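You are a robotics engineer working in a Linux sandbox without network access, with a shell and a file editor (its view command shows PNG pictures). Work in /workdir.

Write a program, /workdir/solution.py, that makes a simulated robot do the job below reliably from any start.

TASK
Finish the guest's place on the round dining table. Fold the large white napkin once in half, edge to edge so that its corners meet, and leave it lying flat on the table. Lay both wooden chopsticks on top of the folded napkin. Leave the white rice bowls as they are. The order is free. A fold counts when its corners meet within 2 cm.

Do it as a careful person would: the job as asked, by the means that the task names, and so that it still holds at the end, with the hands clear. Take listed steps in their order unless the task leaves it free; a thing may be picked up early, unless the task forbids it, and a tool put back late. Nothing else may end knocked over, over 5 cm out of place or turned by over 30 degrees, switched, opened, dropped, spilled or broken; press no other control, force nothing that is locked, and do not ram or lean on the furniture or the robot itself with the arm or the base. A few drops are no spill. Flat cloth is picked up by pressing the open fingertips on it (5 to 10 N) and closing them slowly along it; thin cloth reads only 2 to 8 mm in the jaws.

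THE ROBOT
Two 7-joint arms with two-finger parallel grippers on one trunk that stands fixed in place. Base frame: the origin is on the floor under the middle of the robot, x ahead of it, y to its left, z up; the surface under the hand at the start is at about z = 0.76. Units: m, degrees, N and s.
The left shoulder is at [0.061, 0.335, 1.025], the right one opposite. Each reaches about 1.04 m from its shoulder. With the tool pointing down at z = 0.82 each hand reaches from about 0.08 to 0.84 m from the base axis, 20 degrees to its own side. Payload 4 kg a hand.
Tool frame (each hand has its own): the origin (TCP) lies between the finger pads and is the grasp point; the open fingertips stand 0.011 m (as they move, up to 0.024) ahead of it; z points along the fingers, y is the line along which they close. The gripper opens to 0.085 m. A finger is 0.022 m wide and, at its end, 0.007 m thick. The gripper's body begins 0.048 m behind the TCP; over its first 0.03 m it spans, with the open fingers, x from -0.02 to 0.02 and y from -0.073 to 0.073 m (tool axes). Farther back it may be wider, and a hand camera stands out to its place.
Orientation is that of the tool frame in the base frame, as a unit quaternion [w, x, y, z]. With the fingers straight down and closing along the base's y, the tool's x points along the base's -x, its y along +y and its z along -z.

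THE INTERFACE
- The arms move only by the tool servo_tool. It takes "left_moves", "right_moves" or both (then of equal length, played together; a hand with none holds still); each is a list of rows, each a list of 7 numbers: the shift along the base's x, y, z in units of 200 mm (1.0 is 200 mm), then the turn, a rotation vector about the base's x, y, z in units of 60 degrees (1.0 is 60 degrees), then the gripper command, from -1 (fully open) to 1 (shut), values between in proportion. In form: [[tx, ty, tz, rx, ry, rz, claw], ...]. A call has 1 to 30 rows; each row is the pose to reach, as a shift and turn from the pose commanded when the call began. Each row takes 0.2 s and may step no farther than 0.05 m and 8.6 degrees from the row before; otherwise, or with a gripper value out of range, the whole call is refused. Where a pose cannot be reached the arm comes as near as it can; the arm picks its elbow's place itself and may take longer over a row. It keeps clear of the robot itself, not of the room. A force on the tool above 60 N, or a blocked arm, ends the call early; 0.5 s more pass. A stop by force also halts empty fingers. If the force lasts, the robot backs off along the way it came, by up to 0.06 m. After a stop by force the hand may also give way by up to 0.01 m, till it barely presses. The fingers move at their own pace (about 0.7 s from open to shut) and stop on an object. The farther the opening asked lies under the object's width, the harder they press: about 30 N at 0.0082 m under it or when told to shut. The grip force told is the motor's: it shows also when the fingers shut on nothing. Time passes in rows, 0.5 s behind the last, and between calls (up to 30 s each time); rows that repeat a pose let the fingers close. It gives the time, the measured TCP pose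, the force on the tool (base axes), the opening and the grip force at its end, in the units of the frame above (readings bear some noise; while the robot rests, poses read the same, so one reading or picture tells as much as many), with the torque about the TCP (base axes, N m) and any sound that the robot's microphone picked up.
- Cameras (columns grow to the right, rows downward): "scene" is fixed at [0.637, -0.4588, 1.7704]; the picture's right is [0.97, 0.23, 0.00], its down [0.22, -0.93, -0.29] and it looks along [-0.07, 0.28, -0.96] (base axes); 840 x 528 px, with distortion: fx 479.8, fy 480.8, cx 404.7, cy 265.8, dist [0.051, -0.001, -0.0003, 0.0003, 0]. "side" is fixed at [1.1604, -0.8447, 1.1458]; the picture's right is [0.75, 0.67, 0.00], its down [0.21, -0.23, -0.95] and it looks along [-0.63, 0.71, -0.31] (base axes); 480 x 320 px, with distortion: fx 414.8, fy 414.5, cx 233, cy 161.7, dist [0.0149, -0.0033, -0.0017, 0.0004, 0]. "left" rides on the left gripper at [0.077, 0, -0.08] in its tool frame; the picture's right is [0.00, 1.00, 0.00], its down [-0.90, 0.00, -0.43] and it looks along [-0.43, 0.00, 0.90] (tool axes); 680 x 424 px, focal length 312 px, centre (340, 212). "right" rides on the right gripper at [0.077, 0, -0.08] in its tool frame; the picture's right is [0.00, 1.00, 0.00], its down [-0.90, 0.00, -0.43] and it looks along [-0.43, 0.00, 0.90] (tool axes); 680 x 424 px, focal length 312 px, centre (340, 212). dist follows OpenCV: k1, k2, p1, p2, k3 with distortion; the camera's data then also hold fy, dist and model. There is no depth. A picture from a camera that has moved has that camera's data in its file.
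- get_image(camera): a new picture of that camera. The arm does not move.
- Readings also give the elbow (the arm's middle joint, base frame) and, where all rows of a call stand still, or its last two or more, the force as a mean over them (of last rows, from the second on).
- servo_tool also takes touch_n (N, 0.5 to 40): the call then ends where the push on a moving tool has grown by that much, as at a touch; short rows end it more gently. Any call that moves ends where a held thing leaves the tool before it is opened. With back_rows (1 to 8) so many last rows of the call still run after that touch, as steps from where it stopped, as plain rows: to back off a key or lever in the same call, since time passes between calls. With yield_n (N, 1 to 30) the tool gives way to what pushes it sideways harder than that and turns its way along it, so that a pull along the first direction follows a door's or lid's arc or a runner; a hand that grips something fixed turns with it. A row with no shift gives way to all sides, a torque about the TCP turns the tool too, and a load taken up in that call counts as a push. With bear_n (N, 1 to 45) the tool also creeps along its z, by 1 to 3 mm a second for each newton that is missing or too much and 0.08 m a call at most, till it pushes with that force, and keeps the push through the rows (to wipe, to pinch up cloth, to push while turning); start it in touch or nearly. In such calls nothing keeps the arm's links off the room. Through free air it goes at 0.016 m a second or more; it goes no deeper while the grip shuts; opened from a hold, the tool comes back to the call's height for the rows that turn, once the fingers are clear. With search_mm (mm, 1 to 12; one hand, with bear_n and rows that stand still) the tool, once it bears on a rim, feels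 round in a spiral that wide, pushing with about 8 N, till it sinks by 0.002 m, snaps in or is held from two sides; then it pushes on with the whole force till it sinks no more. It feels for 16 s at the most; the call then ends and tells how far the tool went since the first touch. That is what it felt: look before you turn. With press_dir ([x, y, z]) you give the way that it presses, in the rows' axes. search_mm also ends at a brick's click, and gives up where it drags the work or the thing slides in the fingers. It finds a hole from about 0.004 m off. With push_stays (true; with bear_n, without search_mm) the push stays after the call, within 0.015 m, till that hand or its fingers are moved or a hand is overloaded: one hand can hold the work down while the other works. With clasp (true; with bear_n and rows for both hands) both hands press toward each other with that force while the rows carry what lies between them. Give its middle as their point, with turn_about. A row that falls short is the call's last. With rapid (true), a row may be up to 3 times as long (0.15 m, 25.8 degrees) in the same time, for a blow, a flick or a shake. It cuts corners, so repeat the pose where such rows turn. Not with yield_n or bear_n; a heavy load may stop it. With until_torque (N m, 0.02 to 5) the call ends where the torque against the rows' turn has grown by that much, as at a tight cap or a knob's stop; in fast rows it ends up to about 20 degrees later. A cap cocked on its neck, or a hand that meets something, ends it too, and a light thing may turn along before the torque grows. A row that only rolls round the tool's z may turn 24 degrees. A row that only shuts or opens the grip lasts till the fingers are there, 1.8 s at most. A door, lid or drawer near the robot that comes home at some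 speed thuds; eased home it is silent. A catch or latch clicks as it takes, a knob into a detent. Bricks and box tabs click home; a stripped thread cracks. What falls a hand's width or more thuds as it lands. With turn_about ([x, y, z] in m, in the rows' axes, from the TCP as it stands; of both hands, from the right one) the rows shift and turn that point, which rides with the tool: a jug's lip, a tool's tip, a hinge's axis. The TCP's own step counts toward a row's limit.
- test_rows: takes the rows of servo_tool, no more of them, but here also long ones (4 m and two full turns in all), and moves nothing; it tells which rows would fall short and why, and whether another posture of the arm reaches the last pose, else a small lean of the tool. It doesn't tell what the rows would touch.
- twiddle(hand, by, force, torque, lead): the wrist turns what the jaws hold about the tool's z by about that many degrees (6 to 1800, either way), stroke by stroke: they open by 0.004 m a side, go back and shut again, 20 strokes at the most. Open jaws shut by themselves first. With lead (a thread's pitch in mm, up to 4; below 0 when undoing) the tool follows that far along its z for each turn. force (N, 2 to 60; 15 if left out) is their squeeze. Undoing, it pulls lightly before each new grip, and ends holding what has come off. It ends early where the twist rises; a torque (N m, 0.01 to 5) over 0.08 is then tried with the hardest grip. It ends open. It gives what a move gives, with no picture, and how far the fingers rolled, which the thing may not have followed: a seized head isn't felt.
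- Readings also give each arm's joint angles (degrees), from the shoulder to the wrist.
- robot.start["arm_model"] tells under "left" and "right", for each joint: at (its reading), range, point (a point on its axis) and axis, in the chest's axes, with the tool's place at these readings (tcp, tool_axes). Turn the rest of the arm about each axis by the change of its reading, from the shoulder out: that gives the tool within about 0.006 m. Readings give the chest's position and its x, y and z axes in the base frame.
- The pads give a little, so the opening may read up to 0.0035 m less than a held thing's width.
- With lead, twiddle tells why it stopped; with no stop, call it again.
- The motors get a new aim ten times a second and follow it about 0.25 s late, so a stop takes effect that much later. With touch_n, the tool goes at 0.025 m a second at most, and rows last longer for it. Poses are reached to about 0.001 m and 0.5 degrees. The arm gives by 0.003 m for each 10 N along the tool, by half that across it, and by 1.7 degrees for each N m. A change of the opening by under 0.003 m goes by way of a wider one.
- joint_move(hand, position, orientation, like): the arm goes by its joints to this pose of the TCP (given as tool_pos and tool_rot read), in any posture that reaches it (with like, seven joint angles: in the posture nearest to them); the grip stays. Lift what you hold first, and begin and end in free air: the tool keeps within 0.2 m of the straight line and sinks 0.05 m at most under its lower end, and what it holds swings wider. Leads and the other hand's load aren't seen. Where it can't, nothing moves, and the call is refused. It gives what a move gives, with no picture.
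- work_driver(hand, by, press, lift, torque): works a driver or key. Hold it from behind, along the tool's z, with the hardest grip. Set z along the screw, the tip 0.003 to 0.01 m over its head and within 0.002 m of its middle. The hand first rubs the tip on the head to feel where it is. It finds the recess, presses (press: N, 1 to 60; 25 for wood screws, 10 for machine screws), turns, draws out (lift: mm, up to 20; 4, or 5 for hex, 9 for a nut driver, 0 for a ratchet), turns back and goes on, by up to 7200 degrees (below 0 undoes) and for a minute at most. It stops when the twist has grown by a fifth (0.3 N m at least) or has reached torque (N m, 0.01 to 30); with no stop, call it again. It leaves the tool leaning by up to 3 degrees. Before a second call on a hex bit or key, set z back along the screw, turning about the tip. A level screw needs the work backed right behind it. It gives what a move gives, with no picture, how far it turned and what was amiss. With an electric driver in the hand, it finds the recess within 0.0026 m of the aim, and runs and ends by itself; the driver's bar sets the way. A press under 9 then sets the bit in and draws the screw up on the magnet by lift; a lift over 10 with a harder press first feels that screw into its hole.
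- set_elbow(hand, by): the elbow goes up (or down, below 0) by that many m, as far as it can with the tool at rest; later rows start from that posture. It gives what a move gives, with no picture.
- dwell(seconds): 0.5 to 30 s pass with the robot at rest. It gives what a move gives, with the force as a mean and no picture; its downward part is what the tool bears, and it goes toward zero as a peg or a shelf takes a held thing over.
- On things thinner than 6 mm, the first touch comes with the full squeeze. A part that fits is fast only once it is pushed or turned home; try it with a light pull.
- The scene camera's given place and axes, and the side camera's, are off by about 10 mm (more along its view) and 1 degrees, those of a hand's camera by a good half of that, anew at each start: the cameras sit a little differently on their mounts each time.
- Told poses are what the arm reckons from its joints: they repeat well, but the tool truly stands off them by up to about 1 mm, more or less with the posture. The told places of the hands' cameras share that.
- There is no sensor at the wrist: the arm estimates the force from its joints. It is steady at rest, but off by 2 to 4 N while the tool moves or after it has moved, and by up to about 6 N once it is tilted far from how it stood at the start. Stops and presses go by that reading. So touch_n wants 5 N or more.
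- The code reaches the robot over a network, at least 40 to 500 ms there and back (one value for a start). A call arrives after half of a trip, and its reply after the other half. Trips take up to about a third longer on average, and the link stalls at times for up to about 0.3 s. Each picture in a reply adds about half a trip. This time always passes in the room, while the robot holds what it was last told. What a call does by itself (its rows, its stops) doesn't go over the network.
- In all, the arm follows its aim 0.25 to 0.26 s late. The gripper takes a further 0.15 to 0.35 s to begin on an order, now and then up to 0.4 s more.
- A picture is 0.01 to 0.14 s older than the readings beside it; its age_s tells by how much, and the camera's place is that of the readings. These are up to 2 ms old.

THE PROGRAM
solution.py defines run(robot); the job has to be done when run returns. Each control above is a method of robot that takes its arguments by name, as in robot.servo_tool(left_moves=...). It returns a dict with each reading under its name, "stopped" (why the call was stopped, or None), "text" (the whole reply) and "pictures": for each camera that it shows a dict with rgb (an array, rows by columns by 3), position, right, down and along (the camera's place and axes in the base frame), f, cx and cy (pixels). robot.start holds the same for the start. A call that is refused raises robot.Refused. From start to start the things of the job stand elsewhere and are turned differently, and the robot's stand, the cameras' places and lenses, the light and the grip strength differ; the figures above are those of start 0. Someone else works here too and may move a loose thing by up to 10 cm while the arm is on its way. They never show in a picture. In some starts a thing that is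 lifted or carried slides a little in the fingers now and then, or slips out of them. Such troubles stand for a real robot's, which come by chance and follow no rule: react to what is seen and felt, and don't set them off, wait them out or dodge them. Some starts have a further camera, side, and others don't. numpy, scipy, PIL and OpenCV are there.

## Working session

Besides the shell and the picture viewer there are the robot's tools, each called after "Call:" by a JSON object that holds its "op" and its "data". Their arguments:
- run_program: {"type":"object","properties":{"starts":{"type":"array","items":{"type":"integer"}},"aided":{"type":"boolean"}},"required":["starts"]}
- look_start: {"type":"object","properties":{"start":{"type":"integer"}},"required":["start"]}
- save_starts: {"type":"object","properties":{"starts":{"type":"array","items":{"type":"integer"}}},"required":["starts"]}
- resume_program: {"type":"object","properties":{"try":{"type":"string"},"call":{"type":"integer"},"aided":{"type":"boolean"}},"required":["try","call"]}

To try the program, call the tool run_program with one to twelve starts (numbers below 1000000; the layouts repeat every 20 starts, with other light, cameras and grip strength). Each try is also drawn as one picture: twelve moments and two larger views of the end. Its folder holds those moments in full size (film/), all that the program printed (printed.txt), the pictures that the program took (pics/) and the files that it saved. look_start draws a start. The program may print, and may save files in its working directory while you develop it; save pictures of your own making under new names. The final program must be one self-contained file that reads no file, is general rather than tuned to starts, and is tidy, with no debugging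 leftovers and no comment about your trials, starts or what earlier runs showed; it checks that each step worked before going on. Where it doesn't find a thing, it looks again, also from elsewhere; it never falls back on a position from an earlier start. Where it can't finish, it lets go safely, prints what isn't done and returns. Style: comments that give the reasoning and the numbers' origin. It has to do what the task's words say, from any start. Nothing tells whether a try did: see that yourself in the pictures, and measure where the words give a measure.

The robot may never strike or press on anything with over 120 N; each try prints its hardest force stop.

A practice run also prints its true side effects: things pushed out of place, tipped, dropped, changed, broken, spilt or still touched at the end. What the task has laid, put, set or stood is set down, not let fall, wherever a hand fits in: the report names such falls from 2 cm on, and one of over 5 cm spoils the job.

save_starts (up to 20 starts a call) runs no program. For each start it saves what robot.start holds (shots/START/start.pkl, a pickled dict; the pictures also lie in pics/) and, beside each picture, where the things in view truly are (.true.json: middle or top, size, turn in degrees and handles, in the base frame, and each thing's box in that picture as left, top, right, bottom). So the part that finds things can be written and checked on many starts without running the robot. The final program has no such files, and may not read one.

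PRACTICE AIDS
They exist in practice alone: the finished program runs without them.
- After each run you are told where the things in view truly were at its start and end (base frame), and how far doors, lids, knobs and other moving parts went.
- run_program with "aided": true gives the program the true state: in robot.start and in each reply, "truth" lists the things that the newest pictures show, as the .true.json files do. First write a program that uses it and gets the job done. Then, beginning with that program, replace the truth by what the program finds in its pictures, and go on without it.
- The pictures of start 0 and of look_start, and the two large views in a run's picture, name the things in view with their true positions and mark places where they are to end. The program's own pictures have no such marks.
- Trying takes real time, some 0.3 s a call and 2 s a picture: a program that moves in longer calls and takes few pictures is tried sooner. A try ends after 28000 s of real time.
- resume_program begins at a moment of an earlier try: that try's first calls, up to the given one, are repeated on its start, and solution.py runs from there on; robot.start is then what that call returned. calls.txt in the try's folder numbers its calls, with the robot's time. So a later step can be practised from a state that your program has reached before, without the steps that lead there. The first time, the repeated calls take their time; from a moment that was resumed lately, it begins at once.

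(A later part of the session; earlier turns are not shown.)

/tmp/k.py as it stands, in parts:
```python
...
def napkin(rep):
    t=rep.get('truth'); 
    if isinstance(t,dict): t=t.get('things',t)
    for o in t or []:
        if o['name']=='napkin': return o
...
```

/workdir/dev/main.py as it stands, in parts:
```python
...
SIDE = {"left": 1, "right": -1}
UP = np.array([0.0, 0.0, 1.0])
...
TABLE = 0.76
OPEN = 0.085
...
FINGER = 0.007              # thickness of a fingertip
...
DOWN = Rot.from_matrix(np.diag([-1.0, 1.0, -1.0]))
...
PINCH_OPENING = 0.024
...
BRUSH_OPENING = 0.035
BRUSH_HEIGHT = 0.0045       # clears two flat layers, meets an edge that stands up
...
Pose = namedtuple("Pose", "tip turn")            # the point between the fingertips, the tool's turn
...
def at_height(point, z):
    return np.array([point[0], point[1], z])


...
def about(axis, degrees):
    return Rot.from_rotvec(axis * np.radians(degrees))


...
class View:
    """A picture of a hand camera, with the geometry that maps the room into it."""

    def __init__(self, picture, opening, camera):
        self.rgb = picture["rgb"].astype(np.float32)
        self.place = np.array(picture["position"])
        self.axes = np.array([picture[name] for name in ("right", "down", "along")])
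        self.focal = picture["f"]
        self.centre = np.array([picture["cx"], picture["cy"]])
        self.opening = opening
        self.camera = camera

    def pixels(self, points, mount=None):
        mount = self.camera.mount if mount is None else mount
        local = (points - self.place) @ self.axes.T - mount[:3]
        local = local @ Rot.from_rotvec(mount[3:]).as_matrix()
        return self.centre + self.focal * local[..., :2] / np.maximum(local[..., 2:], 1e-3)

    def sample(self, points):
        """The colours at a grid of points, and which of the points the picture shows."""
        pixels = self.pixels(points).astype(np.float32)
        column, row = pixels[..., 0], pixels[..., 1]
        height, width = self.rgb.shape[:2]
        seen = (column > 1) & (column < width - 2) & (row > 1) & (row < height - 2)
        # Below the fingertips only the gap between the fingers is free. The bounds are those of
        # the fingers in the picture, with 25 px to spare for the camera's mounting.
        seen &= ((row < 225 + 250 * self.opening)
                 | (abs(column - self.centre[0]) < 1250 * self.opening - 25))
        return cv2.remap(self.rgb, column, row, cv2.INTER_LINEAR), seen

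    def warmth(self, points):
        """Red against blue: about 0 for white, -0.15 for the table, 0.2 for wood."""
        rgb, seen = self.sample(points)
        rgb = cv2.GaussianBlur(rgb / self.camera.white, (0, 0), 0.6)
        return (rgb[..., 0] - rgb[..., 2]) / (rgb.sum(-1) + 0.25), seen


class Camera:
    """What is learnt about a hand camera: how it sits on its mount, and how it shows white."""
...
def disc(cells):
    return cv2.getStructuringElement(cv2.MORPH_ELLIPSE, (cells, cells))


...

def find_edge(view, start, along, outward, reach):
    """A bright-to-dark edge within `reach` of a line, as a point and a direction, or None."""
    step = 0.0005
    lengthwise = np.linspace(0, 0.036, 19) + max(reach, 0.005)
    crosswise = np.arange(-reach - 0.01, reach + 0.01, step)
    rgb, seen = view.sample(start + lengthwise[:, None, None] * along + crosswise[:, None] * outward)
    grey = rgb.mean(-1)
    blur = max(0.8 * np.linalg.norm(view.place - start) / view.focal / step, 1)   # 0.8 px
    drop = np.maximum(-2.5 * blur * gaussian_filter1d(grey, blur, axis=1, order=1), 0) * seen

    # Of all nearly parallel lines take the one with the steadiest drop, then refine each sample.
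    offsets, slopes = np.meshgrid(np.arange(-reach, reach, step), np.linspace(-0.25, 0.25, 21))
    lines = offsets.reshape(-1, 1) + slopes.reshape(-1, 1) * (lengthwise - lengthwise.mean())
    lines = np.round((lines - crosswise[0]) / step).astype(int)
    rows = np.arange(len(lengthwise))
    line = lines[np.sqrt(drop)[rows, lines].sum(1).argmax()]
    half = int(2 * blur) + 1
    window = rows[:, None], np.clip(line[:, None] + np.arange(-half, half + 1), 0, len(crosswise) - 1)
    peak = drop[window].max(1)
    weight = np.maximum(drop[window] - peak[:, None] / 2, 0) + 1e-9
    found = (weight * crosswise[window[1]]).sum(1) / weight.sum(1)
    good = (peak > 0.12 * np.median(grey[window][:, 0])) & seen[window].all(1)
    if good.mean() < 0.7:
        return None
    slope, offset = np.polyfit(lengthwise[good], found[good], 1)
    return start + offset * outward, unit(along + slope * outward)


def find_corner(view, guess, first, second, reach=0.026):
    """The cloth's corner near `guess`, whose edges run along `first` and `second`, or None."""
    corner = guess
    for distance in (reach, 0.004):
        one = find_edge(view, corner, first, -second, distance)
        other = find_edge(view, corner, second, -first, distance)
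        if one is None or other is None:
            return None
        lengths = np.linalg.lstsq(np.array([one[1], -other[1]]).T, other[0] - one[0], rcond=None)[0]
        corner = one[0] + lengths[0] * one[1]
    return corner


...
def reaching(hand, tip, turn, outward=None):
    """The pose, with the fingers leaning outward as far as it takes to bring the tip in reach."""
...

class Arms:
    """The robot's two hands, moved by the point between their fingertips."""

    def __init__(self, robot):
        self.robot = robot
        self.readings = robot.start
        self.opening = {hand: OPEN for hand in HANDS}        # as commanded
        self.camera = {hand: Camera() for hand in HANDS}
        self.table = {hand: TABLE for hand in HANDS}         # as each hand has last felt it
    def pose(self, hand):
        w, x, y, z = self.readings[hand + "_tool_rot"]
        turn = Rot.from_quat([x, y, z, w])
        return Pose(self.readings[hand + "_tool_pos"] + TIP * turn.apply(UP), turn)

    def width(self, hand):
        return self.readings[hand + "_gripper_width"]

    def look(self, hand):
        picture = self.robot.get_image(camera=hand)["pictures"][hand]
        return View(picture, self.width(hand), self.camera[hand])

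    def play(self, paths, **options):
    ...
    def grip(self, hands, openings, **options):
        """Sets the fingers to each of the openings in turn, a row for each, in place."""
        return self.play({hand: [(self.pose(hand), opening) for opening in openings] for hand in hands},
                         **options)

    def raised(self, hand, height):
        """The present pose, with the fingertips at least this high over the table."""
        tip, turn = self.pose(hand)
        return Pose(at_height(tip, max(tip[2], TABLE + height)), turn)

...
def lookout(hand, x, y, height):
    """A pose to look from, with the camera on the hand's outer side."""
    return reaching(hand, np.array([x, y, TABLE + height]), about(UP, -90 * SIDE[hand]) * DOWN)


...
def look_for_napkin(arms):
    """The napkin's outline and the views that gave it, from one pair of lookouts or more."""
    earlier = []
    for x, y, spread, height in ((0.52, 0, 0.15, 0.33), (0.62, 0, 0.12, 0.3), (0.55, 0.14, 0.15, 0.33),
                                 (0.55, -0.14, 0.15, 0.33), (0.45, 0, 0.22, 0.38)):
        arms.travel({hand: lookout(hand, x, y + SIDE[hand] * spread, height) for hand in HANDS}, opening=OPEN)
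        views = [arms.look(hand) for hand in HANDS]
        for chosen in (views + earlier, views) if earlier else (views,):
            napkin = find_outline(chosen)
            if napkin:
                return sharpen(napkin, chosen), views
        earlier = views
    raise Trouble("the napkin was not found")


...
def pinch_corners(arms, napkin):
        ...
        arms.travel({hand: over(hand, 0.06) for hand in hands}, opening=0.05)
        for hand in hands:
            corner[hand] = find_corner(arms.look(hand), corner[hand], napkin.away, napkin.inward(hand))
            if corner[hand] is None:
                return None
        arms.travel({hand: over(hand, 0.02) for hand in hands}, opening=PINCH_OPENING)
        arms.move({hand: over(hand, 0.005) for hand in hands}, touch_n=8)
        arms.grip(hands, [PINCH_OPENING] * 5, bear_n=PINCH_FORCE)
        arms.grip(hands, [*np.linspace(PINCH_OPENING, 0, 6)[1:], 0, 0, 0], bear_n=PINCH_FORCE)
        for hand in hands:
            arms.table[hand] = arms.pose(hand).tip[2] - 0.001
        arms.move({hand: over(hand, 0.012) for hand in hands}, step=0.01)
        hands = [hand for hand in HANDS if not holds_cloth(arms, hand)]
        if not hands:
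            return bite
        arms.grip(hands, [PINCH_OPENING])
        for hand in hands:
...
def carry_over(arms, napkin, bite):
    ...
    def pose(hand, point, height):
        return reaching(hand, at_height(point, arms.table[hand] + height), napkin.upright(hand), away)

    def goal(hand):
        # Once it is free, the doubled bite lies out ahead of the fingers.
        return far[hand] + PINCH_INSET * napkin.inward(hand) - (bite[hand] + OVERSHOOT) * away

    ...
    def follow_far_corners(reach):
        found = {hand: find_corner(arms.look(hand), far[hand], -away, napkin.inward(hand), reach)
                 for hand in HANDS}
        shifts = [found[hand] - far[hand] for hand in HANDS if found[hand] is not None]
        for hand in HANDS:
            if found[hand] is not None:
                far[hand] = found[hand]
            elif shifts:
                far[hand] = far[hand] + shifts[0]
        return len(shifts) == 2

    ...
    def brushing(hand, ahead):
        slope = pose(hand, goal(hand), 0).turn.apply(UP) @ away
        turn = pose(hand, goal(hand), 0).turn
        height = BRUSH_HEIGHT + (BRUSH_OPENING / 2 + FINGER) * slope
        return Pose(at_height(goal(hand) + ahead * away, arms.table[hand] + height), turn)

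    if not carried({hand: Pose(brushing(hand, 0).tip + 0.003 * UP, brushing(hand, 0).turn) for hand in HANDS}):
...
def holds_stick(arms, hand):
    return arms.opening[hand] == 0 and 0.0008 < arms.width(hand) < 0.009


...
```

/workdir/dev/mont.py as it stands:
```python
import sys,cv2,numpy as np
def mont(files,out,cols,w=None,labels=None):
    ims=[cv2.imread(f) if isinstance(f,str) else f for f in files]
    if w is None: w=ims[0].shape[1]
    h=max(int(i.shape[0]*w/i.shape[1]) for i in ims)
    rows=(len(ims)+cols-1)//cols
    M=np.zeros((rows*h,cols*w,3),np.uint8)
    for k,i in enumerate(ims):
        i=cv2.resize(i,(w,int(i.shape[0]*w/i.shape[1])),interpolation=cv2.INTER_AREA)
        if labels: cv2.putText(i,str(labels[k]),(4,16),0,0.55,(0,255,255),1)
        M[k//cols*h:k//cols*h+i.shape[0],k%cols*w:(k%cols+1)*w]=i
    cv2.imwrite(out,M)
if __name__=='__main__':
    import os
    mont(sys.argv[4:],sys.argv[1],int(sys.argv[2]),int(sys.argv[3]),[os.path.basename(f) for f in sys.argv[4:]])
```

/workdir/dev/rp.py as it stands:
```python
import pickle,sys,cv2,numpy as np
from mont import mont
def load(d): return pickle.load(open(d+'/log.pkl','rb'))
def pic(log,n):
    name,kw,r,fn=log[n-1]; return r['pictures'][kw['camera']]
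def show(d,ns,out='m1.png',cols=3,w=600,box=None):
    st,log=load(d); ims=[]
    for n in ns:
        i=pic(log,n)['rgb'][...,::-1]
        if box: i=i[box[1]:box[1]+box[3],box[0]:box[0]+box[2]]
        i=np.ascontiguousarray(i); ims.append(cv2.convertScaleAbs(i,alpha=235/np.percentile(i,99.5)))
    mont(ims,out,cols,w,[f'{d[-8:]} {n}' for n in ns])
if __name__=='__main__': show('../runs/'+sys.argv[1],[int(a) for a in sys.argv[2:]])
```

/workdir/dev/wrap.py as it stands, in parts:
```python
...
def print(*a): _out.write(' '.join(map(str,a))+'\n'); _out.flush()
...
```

View /workdir/dev/m1.png

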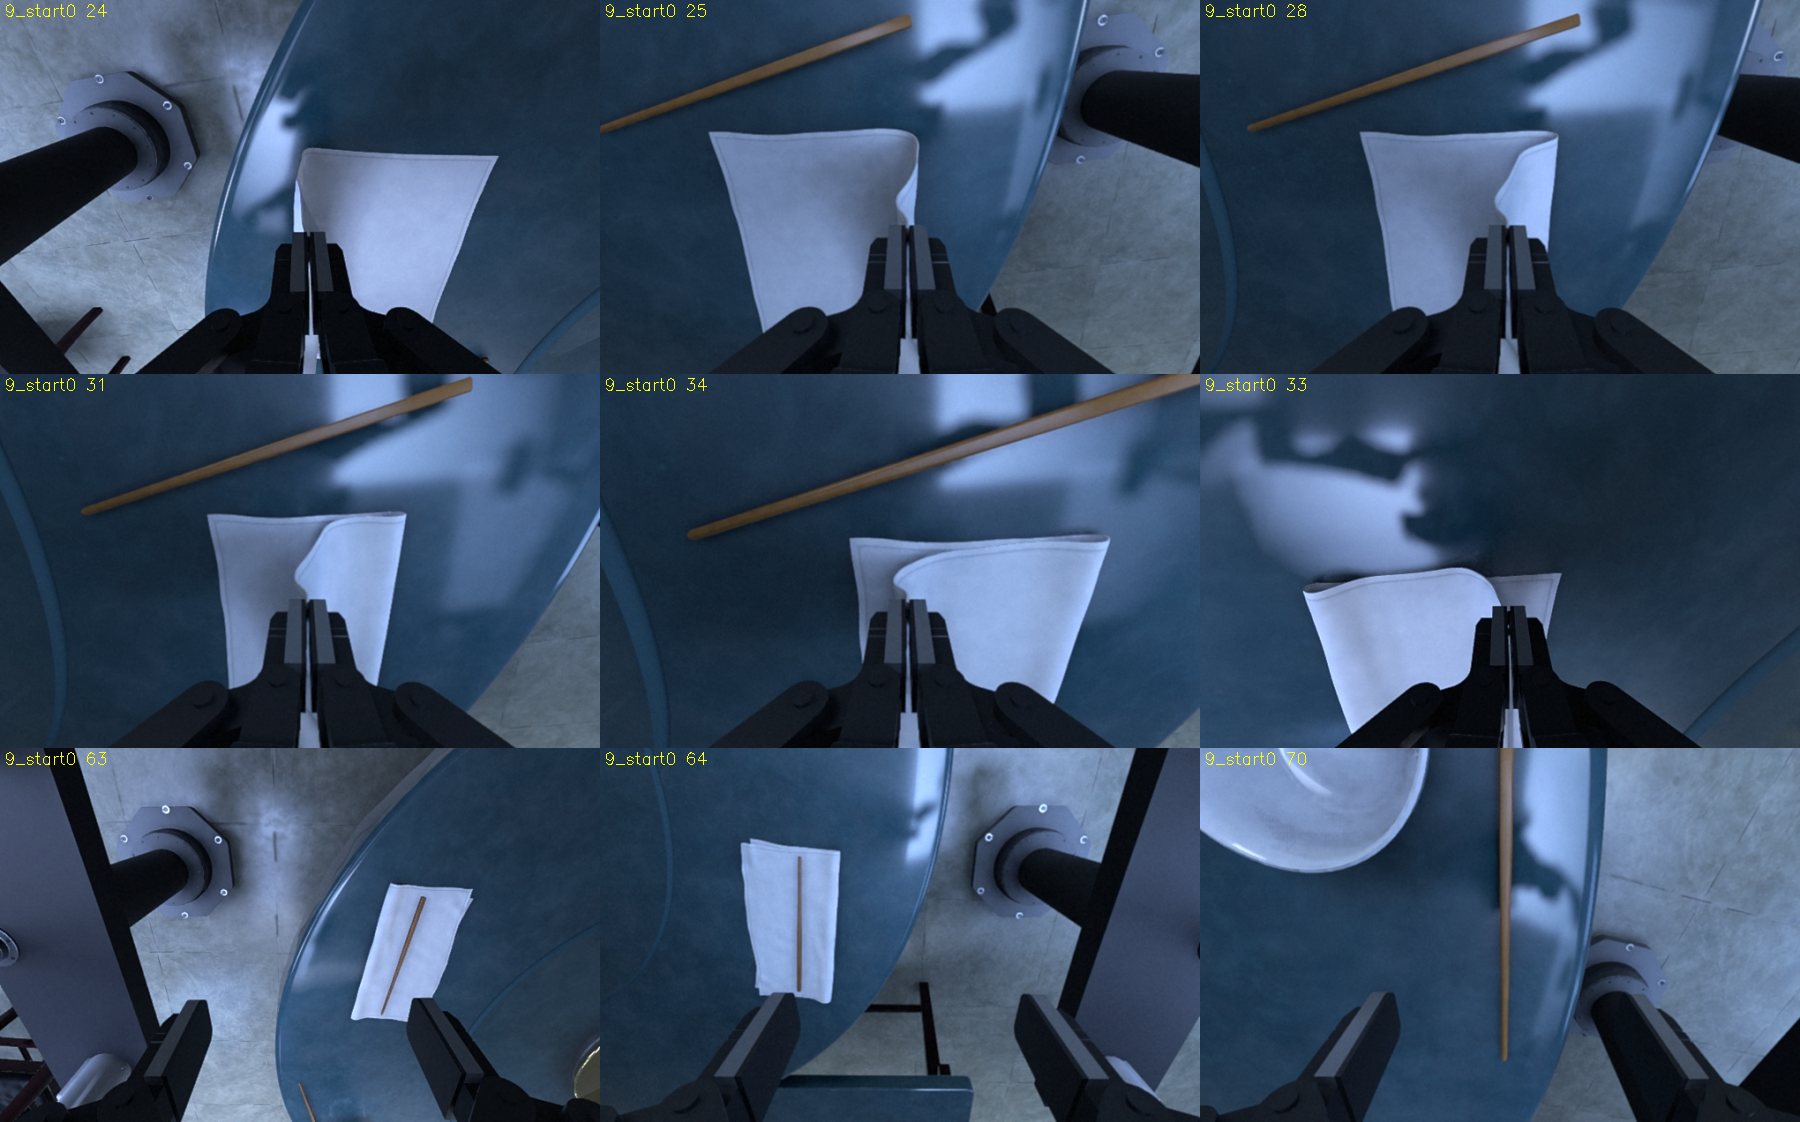

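```bash
cd /workdir/dev && python - <<'E'
s=open('main.py').read()
def rep(a,b,cnt=1):
    global s
    assert s.count(a)>=1,a
    s=s.replace(a,b)
rep('''    def __init__(self, picture, opening, camera):''','''    def __init__(self, picture, camera, gripper):''')
rep('''        self.opening = opening
        self.camera = camera
''','''        self.camera = camera
        # The gripper's own parts are masked, with 15 px to spare for the camera's mounting.
        free = np.ones(self.rgb.shape[:2], np.uint8)
        for part in gripper:
            cv2.fillConvexPoly(free, cv2.convexHull(self.pixels(part).astype(np.int32)), 0)
        self.free = cv2.erode(free, disc(31)).astype(np.float32)
''')
a=s.index("        pixels = self.pixels(points).astype(np.float32)"); b=s.index("    def warmth")
s=s[:a]+'''        pixels = self.pixels(points).astype(np.float32)
        return (cv2.remap(self.rgb, pixels, None, cv2.INTER_LINEAR),
                cv2.remap(self.free, pixels, None, cv2.INTER_LINEAR) > 0.99)

'''+s[b:]
rep('''        return View(picture, self.width(hand), self.camera[hand])
''','''        return View(picture, self.camera[hand], gripper_parts(self.pose(hand), self.width(hand)))
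''')
rep('''class Arms:''','''def gripper_parts(pose, width):
    """The corners of four convex shapes that hold the two fingers and their linkages."""
    end = -0.013 * (width / OPEN) ** 2          # the fingertips draw back as they open
    inner = width / 2
    finger = [(0.011, inner, end), (0.011, inner + FINGER, end), (0.014, inner + 0.015, end - 0.018),
              (0.014, inner, end - 0.04), (0.014, inner + 0.018, end - 0.04)]
    linkage = [(0.02, inner, end - 0.037), (0.02, inner + 0.03, end - 0.037),
               (0.02, 0.7 * inner, -0.075), (0.02, 0.073, -0.075)]
    return [pose.tip + pose.turn.apply([(face * x, side * y, z) for x, y, z in part for face in (-1, 1)])
            for part in (finger, linkage) for side in (-1, 1)]


class Arms:''')
rep('''def find_edge(view, start, along, outward, reach):
    """A bright-to-dark edge within `reach` of a line, as a point and a direction, or None."""
    step = 0.0005
    lengthwise = np.linspace(0, 0.036, 19) + max(reach, 0.005)
''','''def find_edge(view, start, along, outward, reach):
    """A bright-to-dark edge within `reach` of a short line, as a point and a direction, or None."""
    step = 0.0005
    lengthwise = np.linspace(0.005, 0.041, 19)
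''')
a=s.index("    corner = guess\n    for distance in (reach"); b=s.index("        lengths = np.linalg.lstsq")
s=s[:a]+'''    corner = guess
    for distance in (reach, 0.004):
        one = find_edge(view, corner + (distance - 0.004) * first, first, -second, distance)
        if one is None:
            return None
        other = find_edge(view, one[0] + ((corner - one[0]) @ first) * one[1], second, -first, distance)
        if other is None:
            return None
'''+s[b:]
rep('''        return Pose(at_height(tip, max(tip[2], TABLE + height)), turn)''','''        return reaching(hand, at_height(tip, max(tip[2], TABLE + height)), turn)''')
rep('''    """A pose to look from, with the camera on the hand's outer side."""
    return reaching(hand, np.array([x, y, TABLE + height]), about(UP, -90 * SIDE[hand]) * DOWN)''',
'''    """A pose to look from, pointing a little ahead, with the camera on the hand's outer side."""
    turn = Rot.from_euler("zy", [-90 * SIDE[hand], -15], degrees=True) * DOWN
    return reaching(hand, np.array([x, y, TABLE + height]), turn)''')
rep('''((0.52, 0, 0.15, 0.33), (0.62, 0, 0.12, 0.3), (0.55, 0.14, 0.15, 0.33),
                                 (0.55, -0.14, 0.15, 0.33), (0.45, 0, 0.22, 0.38))''','''((0.55, 0, 0.15, 0.33), (0.63, 0, 0.12, 0.3), (0.57, 0.14, 0.15, 0.33),
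                                 (0.57, -0.14, 0.15, 0.33), (0.48, 0, 0.22, 0.38))''')
rep('''        slope = pose(hand, goal(hand), 0).turn.apply(UP) @ away
        turn = pose(hand, goal(hand), 0).turn
        height = BRUSH_HEIGHT + (BRUSH_OPENING / 2 + FINGER) * slope
        return Pose(at_height(goal(hand) + ahead * away, arms.table[hand] + height), turn)
''','''        tip, turn = pose(hand, goal(hand) + ahead * away, 0)
        return Pose(tip + (BRUSH_HEIGHT + (BRUSH_OPENING / 2 + FINGER) * (turn.apply(UP) @ away)) * UP, turn)
''')
rep('''        arms.grip(hands, [*np.linspace(PINCH_OPENING, 0, 6)''','''        print("bite", {hand: round((arms.pose(hand).tip - corner[hand]) @ napkin.away + PINCH_OPENING / 2, 4) for hand in hands}, corner)
        arms.grip(hands, [*np.linspace(PINCH_OPENING, 0, 6)''')
rep("0.0008 < arms.width(hand) < 0.009","0.0008 < arms.width(hand) < 0.012")
rep('''        shifts = [found''','''        print("far", found)
        shifts = [found''')
open('main.py','w').write(s)
E
cat >> rp.py <<'E'
def view(log,n,cams,M):
    last=[r for name,kw,r,fn in log[:n] if name!='get_image'][-1]; h=log[n-1][1]['camera']
    class R: start=last
    A=M.Arms(R)
    return M.View(pic(log,n),cams[h],M.gripper_parts(A.pose(h),A.width(h)))
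class Replay:
    """plays a log back to the program, as long as the kinds of calls match"""
    class Refused(Exception): pass
    class End(BaseException): pass
    def __init__(s,d,stop=10**6): s.start,s.log=load(d); s.i=0; s.stop=stop
    def __getattr__(s,name):
        def call(**kw):
            if s.i>=min(len(s.log),s.stop) or s.log[s.i][0]!=name or s.log[s.i][1].get('camera')!=kw.get('camera'): raise s.End(s.i)
            s.i+=1; return s.log[s.i-1][2]
        return call
E
python - <<'E'
import main as M; from rp import *
ims=[]
for d in ('009_start0','009_start9'):
    st,log=load('../runs/'+d); cams={h:M.Camera() for h in M.HANDS}
    for n in (4,5,16,17,24,25):
        V=view(log,n,cams,M); i=cv2.convertScaleAbs(V.rgb[...,::-1],alpha=1.5).copy()
        cv2.drawContours(i,cv2.findContours((V.free<0.5).astype(np.uint8),cv2.RETR_LIST,1)[0],-1,(0,0,255),1); ims.append(i[180:])
mont(ims,'m1.png',3,600)
E
cat main.py wrap.py > ../solution.py
```

```text
(no output)
```

View /workdir/dev/m1.png

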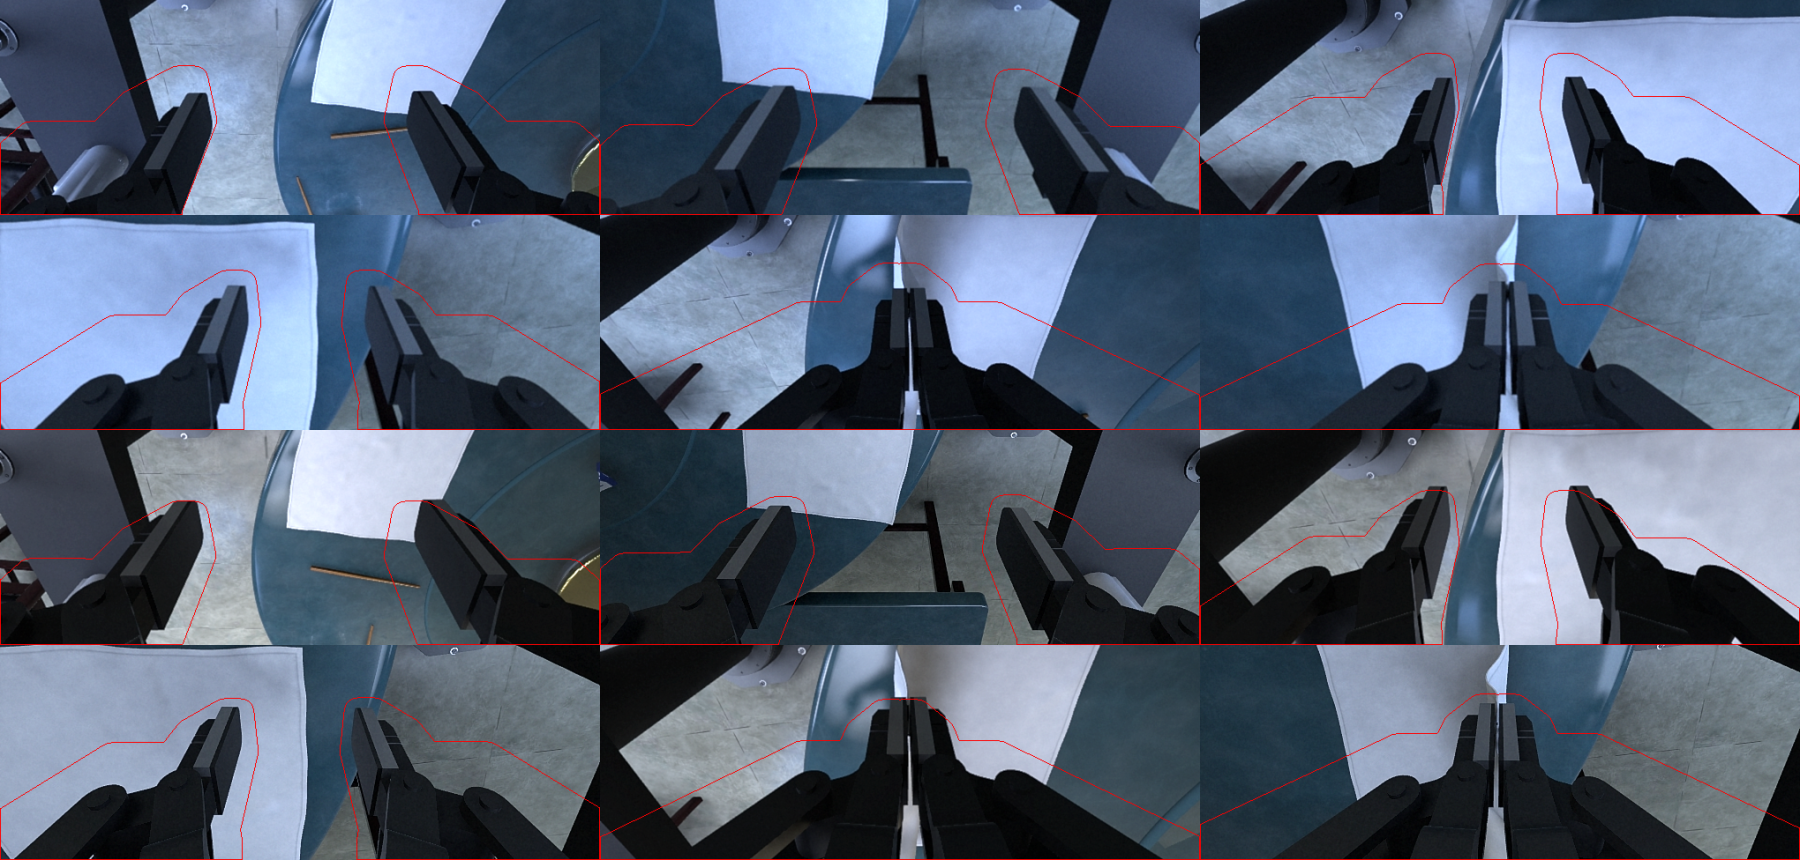

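```bash
cd /workdir/dev && python - <<'E'
s=open('main.py').read()
s=s.replace("(0.014, inner, end - 0.04), (0.014, inner + 0.018, end - 0.04)]","(0.014, inner, end - 0.05), (0.014, inner + 0.015, end - 0.05)]")
s=s.replace("linkage = [(0.02, inner, end - 0.037), (0.02, inner + 0.03, end - 0.037),","linkage = [(0.02, inner, end - 0.05), (0.02, inner + 0.032, end - 0.05),")
open('main.py','w').write(s)
E
cat main.py wrap.py > ../solution.py
cat > summ.py <<'E'
import sys,glob,re,pickle,numpy as np
np.set_printoptions(suppress=True,linewidth=220)
u=np.array([.989,-.148,0]); v=np.array([.148,.989,0])
def gaps(t):
    n=[o for o in t if o['name']=='napkin']
    if not n or 'own_corners' not in n[0]: return None
    c=np.array(n[0]['own_corners'])*1000
    return n[0],np.round([(c[1]-c[0])@u,-(c[1]-c[0])@v,(c[1]-c[0])[2]]).astype(int),np.round([(c[2]-c[3])@u,(c[2]-c[3])@v,(c[2]-c[3])[2]]).astype(int)
for d in sorted(glob.glob(f'../runs/{sys.argv[1]}_start*'),key=lambda d:int(d.split('start')[1])):
    T=open(d+'/out.txt').read(); L=T.splitlines()
    print('==',d[8:],'|',L[-1][:90],'| calls',len([l for l in L if re.match(r' *\d+ ',l)]))
    print('   bite',[re.findall(r'float64\((.*?)\)',l) for l in L if l.startswith('bite')],'farNone',[l.count('None') for l in L if l.startswith('far')],'gaps',[re.findall(r'-?0\.\d{1,4}',l)[:3] for l in L if l.startswith('gaps')])
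    cl=[l for l in L if '| top' in l]
    idx=[i for i,l in enumerate(cl) if 'carry_over/grip' in l]
    for i in idx: print('   ',' >> '.join(re.sub(r' +',' ',l.split('| top')[1]) for l in cl[i-1:i+3]))
    for l in L:
        if 'STOP' in l and 'force on the tool changed' not in l or l.startswith('failed') or l.startswith('studied None') or l.startswith('note'): print('   !',l[:60],l[l.find('STOP'):] if 'STOP' in l else '')
E
```

```text
(no output)
```

Call:
{"op": "run_program", "data": {"starts": [0,1,2,3,4,5,6,7,8,10,11,12], "aided": true}}

```text
start 0: the program ran to its end; ended at 135 s after 79 calls; force stops 0; side effects: none; picture: runs/010_start0/film.png
truly, at the start (base frame, m): napkin middle [0.695, -0.024, 0.76], its own corners [[0.858, 0.09, 0.761], [0.581, 0.131, 0.763], [0.536, -0.138, 0.761], [0.815, -0.18, 0.761]], 96% lying open; dining table top [0.72, -0.1, 0.76], turned 180.0 degrees; chopstick middle [0.538, -0.482, 0.763], turned 104.0 degrees; chopstick middle [0.704, -0.211, 0.763], turned 8.0 degrees; rice bowl middle [0.64, -0.56, 0.789], turned 180.0 degrees
truly, at the end (base frame, m): napkin middle [0.705, -0.027, 0.762], its own corners [[0.795, 0.097, 0.761], [0.795, 0.099, 0.761], [0.75, -0.172, 0.77], [0.754, -0.169, 0.761]], 50% lying open; dining table top [0.72, -0.1, 0.76], turned 180.0 degrees; chopstick middle [0.729, -0.034, 0.765], turned 81.0 degrees; chopstick middle [0.692, -0.028, 0.765], turned -98.0 degrees

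start 1: the program ran to its end; ended at 160 s after 79 calls; force stops 0; side effects: none; picture: runs/010_start1/film.png
truly, at the start (base frame, m): napkin middle [0.645, 0.026, 0.76], its own corners [[0.808, 0.14, 0.761], [0.531, 0.181, 0.763], [0.486, -0.088, 0.761], [0.765, -0.13, 0.761]], 96% lying open; dining table top [0.67, -0.05, 0.76], turned 180.0 degrees; chopstick middle [0.654, -0.211, 0.763], turned -2.0 degrees; chopstick middle [0.603, -0.285, 0.763], turned 171.0 degrees; rice bowl middle [0.59, -0.401, 0.789], turned 180.0 degrees
truly, at the end (base frame, m): napkin middle [0.653, 0.024, 0.762], its own corners [[0.743, 0.147, 0.761], [0.742, 0.151, 0.761], [0.7, -0.12, 0.769], [0.7, -0.12, 0.761]], 50% lying open; dining table top [0.67, -0.05, 0.76], turned 180.0 degrees; chopstick middle [0.639, 0.024, 0.765], turned -98.0 degrees; chopstick middle [0.675, 0.02, 0.765], turned 81.0 degrees; rice bowl middle [0.59, -0.401, 0.789], turned 180.0 degrees

start 2: the program ran to its end; ended at 147 s after 79 calls; force stops 0; side effects: none; picture: runs/010_start2/film.png
truly, at the start (base frame, m): napkin middle [0.645, 0.026, 0.76], its own corners [[0.808, 0.14, 0.761], [0.531, 0.181, 0.763], [0.486, -0.088, 0.761], [0.765, -0.13, 0.761]], 96% lying open; dining table top [0.67, -0.05, 0.76], turned 180.0 degrees; chopstick middle [0.574, -0.255, 0.763], turned 176.0 degrees; chopstick middle [0.557, -0.208, 0.763], turned -171.0 degrees; rice bowl middle [0.743, -0.43, 0.789], turned 180.0 degrees
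truly, at the end (base frame, m): napkin middle [0.655, 0.014, 0.762], its own corners [[0.75, 0.137, 0.761], [0.748, 0.137, 0.766], [0.693, -0.133, 0.769], [0.704, -0.129, 0.761]], 49% lying open; dining table top [0.67, -0.05, 0.76], turned 180.0 degrees; chopstick middle [0.678, 0.008, 0.765], turned 80.0 degrees; chopstick middle [0.642, 0.015, 0.765], turned 81.0 degrees

start 3: the program ran to its end; ended at 147 s after 82 calls; force stops 0; side effects: none; picture: runs/010_start3/film.png
truly, at the start (base frame, m): napkin middle [0.645, -0.024, 0.76], its own corners [[0.808, 0.09, 0.761], [0.531, 0.131, 0.763], [0.486, -0.138, 0.761], [0.765, -0.18, 0.761]], 96% lying open; dining table top [0.67, -0.1, 0.76], turned 180.0 degrees; chopstick middle [0.509, -0.355, 0.763], turned 174.0 degrees; chopstick middle [0.587, -0.303, 0.763], turned -178.0 degrees; rice bowl middle [0.59, -0.641, 0.789], turned 180.0 degrees
truly, at the end (base frame, m): napkin middle [0.654, -0.036, 0.762], its own corners [[0.75, 0.086, 0.761], [0.749, 0.087, 0.765], [0.692, -0.183, 0.769], [0.697, -0.181, 0.761]], 49% lying open; dining table top [0.67, -0.1, 0.76], turned 180.0 degrees; chopstick middle [0.676, -0.043, 0.765], turned 78.0 degrees; chopstick middle [0.64, -0.036, 0.765], turned 78.0 degrees

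start 4: the program ran to its end; ended at 109 s after 79 calls; force stops 0; side effects: none; picture: runs/010_start4/film.png
truly, at the start (base frame, m): napkin middle [0.695, -0.024, 0.76], its own corners [[0.858, 0.09, 0.761], [0.581, 0.131, 0.763], [0.536, -0.138, 0.761], [0.815, -0.18, 0.761]], 96% lying open; dining table top [0.72, -0.1, 0.76], turned 180.0 degrees; chopstick middle [0.55, -0.254, 0.763], turned 165.0 degrees; chopstick middle [0.665, -0.382, 0.763], turned -7.0 degrees; rice bowl middle [0.606, -0.48, 0.789], turned 180.0 degrees
truly, at the end (base frame, m): napkin middle [0.704, -0.025, 0.762], its own corners [[0.795, 0.097, 0.761], [0.791, 0.104, 0.763], [0.748, -0.17, 0.772], [0.748, -0.17, 0.761]], 50% lying open; dining table top [0.72, -0.1, 0.76], turned 180.0 degrees; chopstick middle [0.69, -0.024, 0.765], turned 81.0 degrees; chopstick middle [0.726, -0.032, 0.765], turned -99.0 degrees

start 5: the program ran to its end; ended at 139 s after 80 calls; force stops 0; side effects: none; picture: runs/010_start5/film.png
truly, at the start (base frame, m): napkin middle [0.645, -0.024, 0.76], its own corners [[0.808, 0.09, 0.761], [0.531, 0.131, 0.763], [0.486, -0.138, 0.761], [0.765, -0.18, 0.761]], 96% lying open; dining table top [0.67, -0.1, 0.76], turned -180.0 degrees; chopstick middle [0.534, -0.44, 0.763], turned 175.0 degrees; chopstick middle [0.679, -0.285, 0.763], turned 10.0 degrees; rice bowl middle [0.59, -0.539, 0.789], turned -180.0 degrees
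truly, at the end (base frame, m): napkin middle [0.653, -0.034, 0.762], its own corners [[0.749, 0.088, 0.761], [0.746, 0.089, 0.766], [0.69, -0.183, 0.769], [0.697, -0.179, 0.761]], 49% lying open; dining table top [0.67, -0.1, 0.76], turned -180.0 degrees; chopstick middle [0.674, -0.042, 0.765], turned 79.0 degrees; chopstick middle [0.638, -0.034, 0.765], turned -101.0 degrees

start 6: the program ran to its end; ended at 141 s after 80 calls; force stops 0; side effects: none; picture: runs/010_start6/film.png
truly, at the start (base frame, m): napkin middle [0.695, 0.026, 0.76], its own corners [[0.858, 0.14, 0.761], [0.581, 0.181, 0.763], [0.536, -0.088, 0.761], [0.815, -0.13, 0.761]], 96% lying open; dining table top [0.72, -0.05, 0.76], turned 180.0 degrees; chopstick middle [0.573, -0.229, 0.763], turned 9.0 degrees; chopstick middle [0.725, -0.306, 0.763], turned -166.0 degrees; rice bowl middle [0.64, -0.576, 0.789], turned 180.0 degrees
truly, at the end (base frame, m): napkin middle [0.702, 0.015, 0.762], its own corners [[0.8, 0.137, 0.761], [0.79, 0.141, 0.764], [0.735, -0.132, 0.77], [0.751, -0.131, 0.761]], 50% lying open; dining table top [0.72, -0.05, 0.76], turned 180.0 degrees; chopstick middle [0.69, 0.013, 0.765], turned -100.0 degrees; chopstick middle [0.728, 0.009, 0.765], turned 81.0 degrees

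start 7: the program ran to its end; ended at 123 s after 79 calls; force stops 0; side effects: none; picture: runs/010_start7/film.png
truly, at the start (base frame, m): napkin middle [0.645, 0.026, 0.76], its own corners [[0.808, 0.14, 0.761], [0.531, 0.181, 0.763], [0.486, -0.088, 0.761], [0.765, -0.13, 0.761]], 96% lying open; dining table top [0.67, -0.05, 0.76], turned -180.0 degrees; chopstick middle [0.727, -0.266, 0.763], turned 72.0 degrees; chopstick middle [0.629, -0.285, 0.763], turned -76.0 degrees; rice bowl middle [0.59, -0.496, 0.789], turned -180.0 degrees
truly, at the end (base frame, m): napkin middle [0.653, 0.013, 0.762], its own corners [[0.753, 0.135, 0.761], [0.744, 0.137, 0.767], [0.687, -0.133, 0.769], [0.7, -0.132, 0.761]], 50% lying open; dining table top [0.67, -0.05, 0.76], turned -180.0 degrees; chopstick middle [0.641, 0.012, 0.765], turned 79.0 degrees; chopstick middle [0.678, 0.008, 0.765], turned -101.0 degrees

start 8: the program ran to its end; ended at 128 s after 79 calls; force stops 0; side effects: none; picture: runs/010_start8/film.png
truly, at the start (base frame, m): napkin middle [0.645, 0.026, 0.76], its own corners [[0.808, 0.14, 0.761], [0.531, 0.181, 0.763], [0.486, -0.088, 0.761], [0.765, -0.13, 0.761]], 96% lying open; dining table top [0.67, -0.05, 0.76], turned 180.0 degrees; chopstick middle [0.744, -0.425, 0.763], turned 71.0 degrees; chopstick middle [0.573, -0.167, 0.763], turned 11.0 degrees; rice bowl middle [0.59, -0.63, 0.789], turned 180.0 degrees
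truly, at the end (base frame, m): napkin middle [0.658, 0.013, 0.762], its own corners [[0.746, 0.14, 0.761], [0.738, 0.142, 0.763], [0.703, -0.129, 0.768], [0.72, -0.126, 0.761]], 49% lying open; dining table top [0.67, -0.05, 0.76], turned 180.0 degrees; chopstick middle [0.684, 0.01, 0.765], turned 85.0 degrees; chopstick middle [0.646, 0.012, 0.765], turned -96.0 degrees

start 10: the program ran to its end; ended at 120 s after 79 calls; force stops 0; side effects: none; picture: runs/010_start10/film.png
truly, at the start (base frame, m): napkin middle [0.645, 0.026, 0.76], its own corners [[0.808, 0.14, 0.761], [0.531, 0.181, 0.763], [0.486, -0.088, 0.761], [0.765, -0.13, 0.761]], 96% lying open; dining table top [0.67, -0.05, 0.76], turned 180.0 degrees; chopstick middle [0.478, -0.285, 0.763], turned 83.0 degrees; chopstick middle [0.661, -0.298, 0.763], turned 10.0 degrees; rice bowl middle [0.59, -0.587, 0.789], turned 180.0 degrees
truly, at the end (base frame, m): napkin middle [0.652, 0.023, 0.762], its own corners [[0.743, 0.146, 0.761], [0.738, 0.15, 0.768], [0.699, -0.122, 0.769], [0.698, -0.121, 0.761]], 50% lying open; dining table top [0.67, -0.05, 0.76], turned 180.0 degrees; chopstick middle [0.674, 0.016, 0.765], turned 81.0 degrees; chopstick middle [0.638, 0.022, 0.765], turned -99.0 degrees

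start 11: the program ran to its end; ended at 140 s after 80 calls; force stops 0; side effects: none; picture: runs/010_start11/film.png
truly, at the start (base frame, m): napkin middle [0.645, 0.026, 0.76], its own corners [[0.808, 0.14, 0.761], [0.531, 0.181, 0.763], [0.486, -0.088, 0.761], [0.765, -0.13, 0.761]], 96% lying open; dining table top [0.67, -0.05, 0.76], turned 180.0 degrees; chopstick middle [0.532, -0.311, 0.763], turned 12.0 degrees; chopstick middle [0.651, -0.216, 0.763], turned 16.0 degrees; rice bowl middle [0.669, -0.43, 0.789], turned 180.0 degrees
truly, at the end (base frame, m): napkin middle [0.655, 0.014, 0.762], its own corners [[0.75, 0.136, 0.761], [0.745, 0.137, 0.768], [0.697, -0.132, 0.768], [0.701, -0.131, 0.761]], 49% lying open; dining table top [0.67, -0.05, 0.76], turned 180.0 degrees; chopstick middle [0.676, 0.004, 0.765], turned -100.0 degrees; chopstick middle [0.639, 0.012, 0.765], turned -100.0 degrees; rice bowl middle [0.669, -0.43, 0.789], turned 180.0 degrees

start 12: the program ran to its end; ended at 136 s after 79 calls; force stops 0; side effects: none; picture: runs/010_start12/film.png
truly, at the start (base frame, m): napkin middle [0.645, -0.024, 0.76], its own corners [[0.808, 0.09, 0.761], [0.531, 0.131, 0.763], [0.486, -0.138, 0.761], [0.765, -0.18, 0.761]], 96% lying open; dining table top [0.67, -0.1, 0.76], turned -180.0 degrees; chopstick middle [0.612, -0.334, 0.763], turned 0.0 degrees; chopstick middle [0.597, -0.438, 0.763], turned -33.0 degrees; rice bowl middle [0.59, -0.605, 0.789], turned -180.0 degrees
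truly, at the end (base frame, m): napkin middle [0.653, -0.024, 0.762], its own corners [[0.743, 0.099, 0.761], [0.739, 0.106, 0.762], [0.7, -0.167, 0.77], [0.7, -0.168, 0.761]], 50% lying open; dining table top [0.67, -0.1, 0.76], turned -180.0 degrees; chopstick middle [0.639, -0.025, 0.765], turned -99.0 degrees; chopstick middle [0.675, -0.028, 0.765], turned -98.0 degrees
```

```bash
cd /workdir/dev && python summ.py 010
```

```text
== 010_start0 | Done: the napkin is folded and both chopsticks lie on it. | calls 79
   bite [['0.0173', '0.0163']] farNone [0, 0] gaps [['0.0029', '-0.0062', '0.0060']]
     0.785 L [-24 11 23] R [-23 -1 6] >>  0.776 L [-6 3 15] R [-13 -2 13] >>  0.772 L [ 1 -3 1] R [ 2 -4 5] >>  0.772 L [ 0 -2 0] R [-4 -4 8]
== 010_start1 | Done: the napkin is folded and both chopsticks lie on it. | calls 79
   bite [['0.0172', '0.0173']] farNone [0, 0] gaps [['-0.0001', '-0.0021', '0.0054']]
     0.778 L [-22 10 17] R [-22 1 6] >>  0.775 L [-5 4 10] R [-10 2 14] >>  0.772 L [-2 -4 0] R [6 1 5] >>  0.772 L [-2 -4 0] R [0 0 8]
== 010_start2 | Done: the napkin is folded and both chopsticks lie on it. | calls 79
   bite [['0.018', '0.0174']] farNone [0, 0] gaps [['-0.001', '0.0039', '0.0041']]
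     0.775 L [-23 4 11] R [-21 0 6] >>  0.772 L [-9 1 11] R [-18 -4 6] >>  0.772 L [-2 0 5] R [-6 -5 5] >>  0.772 L [-2 0 5] R [-11 -6 8]
== 010_start3 | Done: the napkin is folded and both chopsticks lie on it. | calls 82
   bite [['0.0175', '0.0182']] farNone [0, 0] gaps [['-0.0036', '-0.0043', '0.0022']]
     0.786 L [-23 3 12] R [-19 1 6] >>  0.772 L [-5 0 10] R [-13 -1 7] >>  0.772 L [-1 -1 4] R [ 0 -3 4] >>  0.772 L [-1 -1 4] R [-5 -3 8]
== 010_start4 | Done: the napkin is folded and both chopsticks lie on it. | calls 79
   bite [['0.0174', '0.0167']] farNone [0, 0] gaps [['-0.0056', '-0.0002', '0.0053']]
     0.786 L [-22 -1 15] R [-21 0 6] >>  0.779 L [-8 -3 12] R [-16 3 18] >>  0.773 L [-5 -6 1] R [5 0 6] >>  0.773 L [-5 -6 2] R [ 0 0 10]
== 010_start5 | Done: the napkin is folded and both chopsticks lie on it. | calls 80
   bite [['0.0168', '0.0174']] farNone [0, 0] gaps [['-0.002', '-0.002', '0.0016']]
     0.776 L [-23 3 13] R [-19 1 6] >>  0.773 L [-4 0 7] R [-14 -2 7] >>  0.773 L [-3 -1 5] R [ 0 -3 3] >>  0.773 L [-3 -1 5] R [-5 -4 8]
== 010_start6 | Done: the napkin is folded and both chopsticks lie on it. | calls 80
   bite [['0.0181', '0.0178']] farNone [0, 0] gaps [['-0.0004', '-0.0005', '0.0081']]
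     0.777 L [-22 3 16] R [-23 2 7] >>  0.773 L [-10 -2 3] R [-18 -2 7] >>  0.773 L [-10 -2 3] R [-10 -1 8] >>  0.773 L [-10 -2 3] R [-10 -1 8]
== 010_start7 | Done: the napkin is folded and both chopsticks lie on it. | calls 79
   bite [['0.018', '0.0162']] farNone [0, 0] gaps [['0.0025', '0.0025', '0.0018']]
     0.775 L [-20 0 10] R [-22 0 6] >>  0.774 L [-9 -1 6] R [-19 -2 6] >>  0.774 L [-9 -1 6] R [-13 -3 8] >>  0.774 L [-9 -1 6] R [-13 -3 8]
== 010_start8 | Done: the napkin is folded and both chopsticks lie on it. | calls 79
   bite [['0.0174', '0.0173']] farNone [0, 0] gaps [['0.0015', '0.005', '0.0024']]
     0.776 L [-21 6 15] R [-22 0 6] >>  0.773 L [-8 1 2] R [-19 -2 7] >>  0.774 L [-8 -1 2] R [-14 -5 6] >>  0.774 L [-8 0 2] R [-16 -5 7]
== 010_start10 | Done: the napkin is folded and both chopsticks lie on it. | calls 79
   bite [['0.0165', '0.0163']] farNone [0, 0] gaps [['-0.0011', '-0.0011', '0.0033']]
     0.781 L [-21 5 15] R [-22 2 6] >>  0.774 L [-10 -1 13] R [-11 0 11] >>  0.772 L [-6 -3 7] R [5 0 6] >>  0.772 L [-6 -3 7] R [1 0 8]
== 010_start11 | Done: the napkin is folded and both chopsticks lie on it. | calls 80
   bite [['0.0172', '0.0171']] farNone [0, 0] gaps [['0.002', '-0.002', '0.0037']]
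     0.779 L [-21 3 11] R [-19 0 6] >>  0.772 L [-7 0 9] R [-13 -2 7] >>  0.772 L [-5 0 7] R [ 2 -2 4] >>  0.772 L [-5 0 7] R [-4 -2 8]
== 010_start12 | Done: the napkin is folded and both chopsticks lie on it. | calls 79
   bite [['0.0181', '0.0176']] farNone [0, 0] gaps [['0.0006', '-0.0033', '0.0051']]
     0.784 L [-21 0 17] R [-23 0 6] >>  0.777 L [-6 -4 6] R [-14 2 16] >>  0.772 L [-5 -6 1] R [4 1 6] >>  0.772 L [-5 -6 1] R [0 0 9]
```

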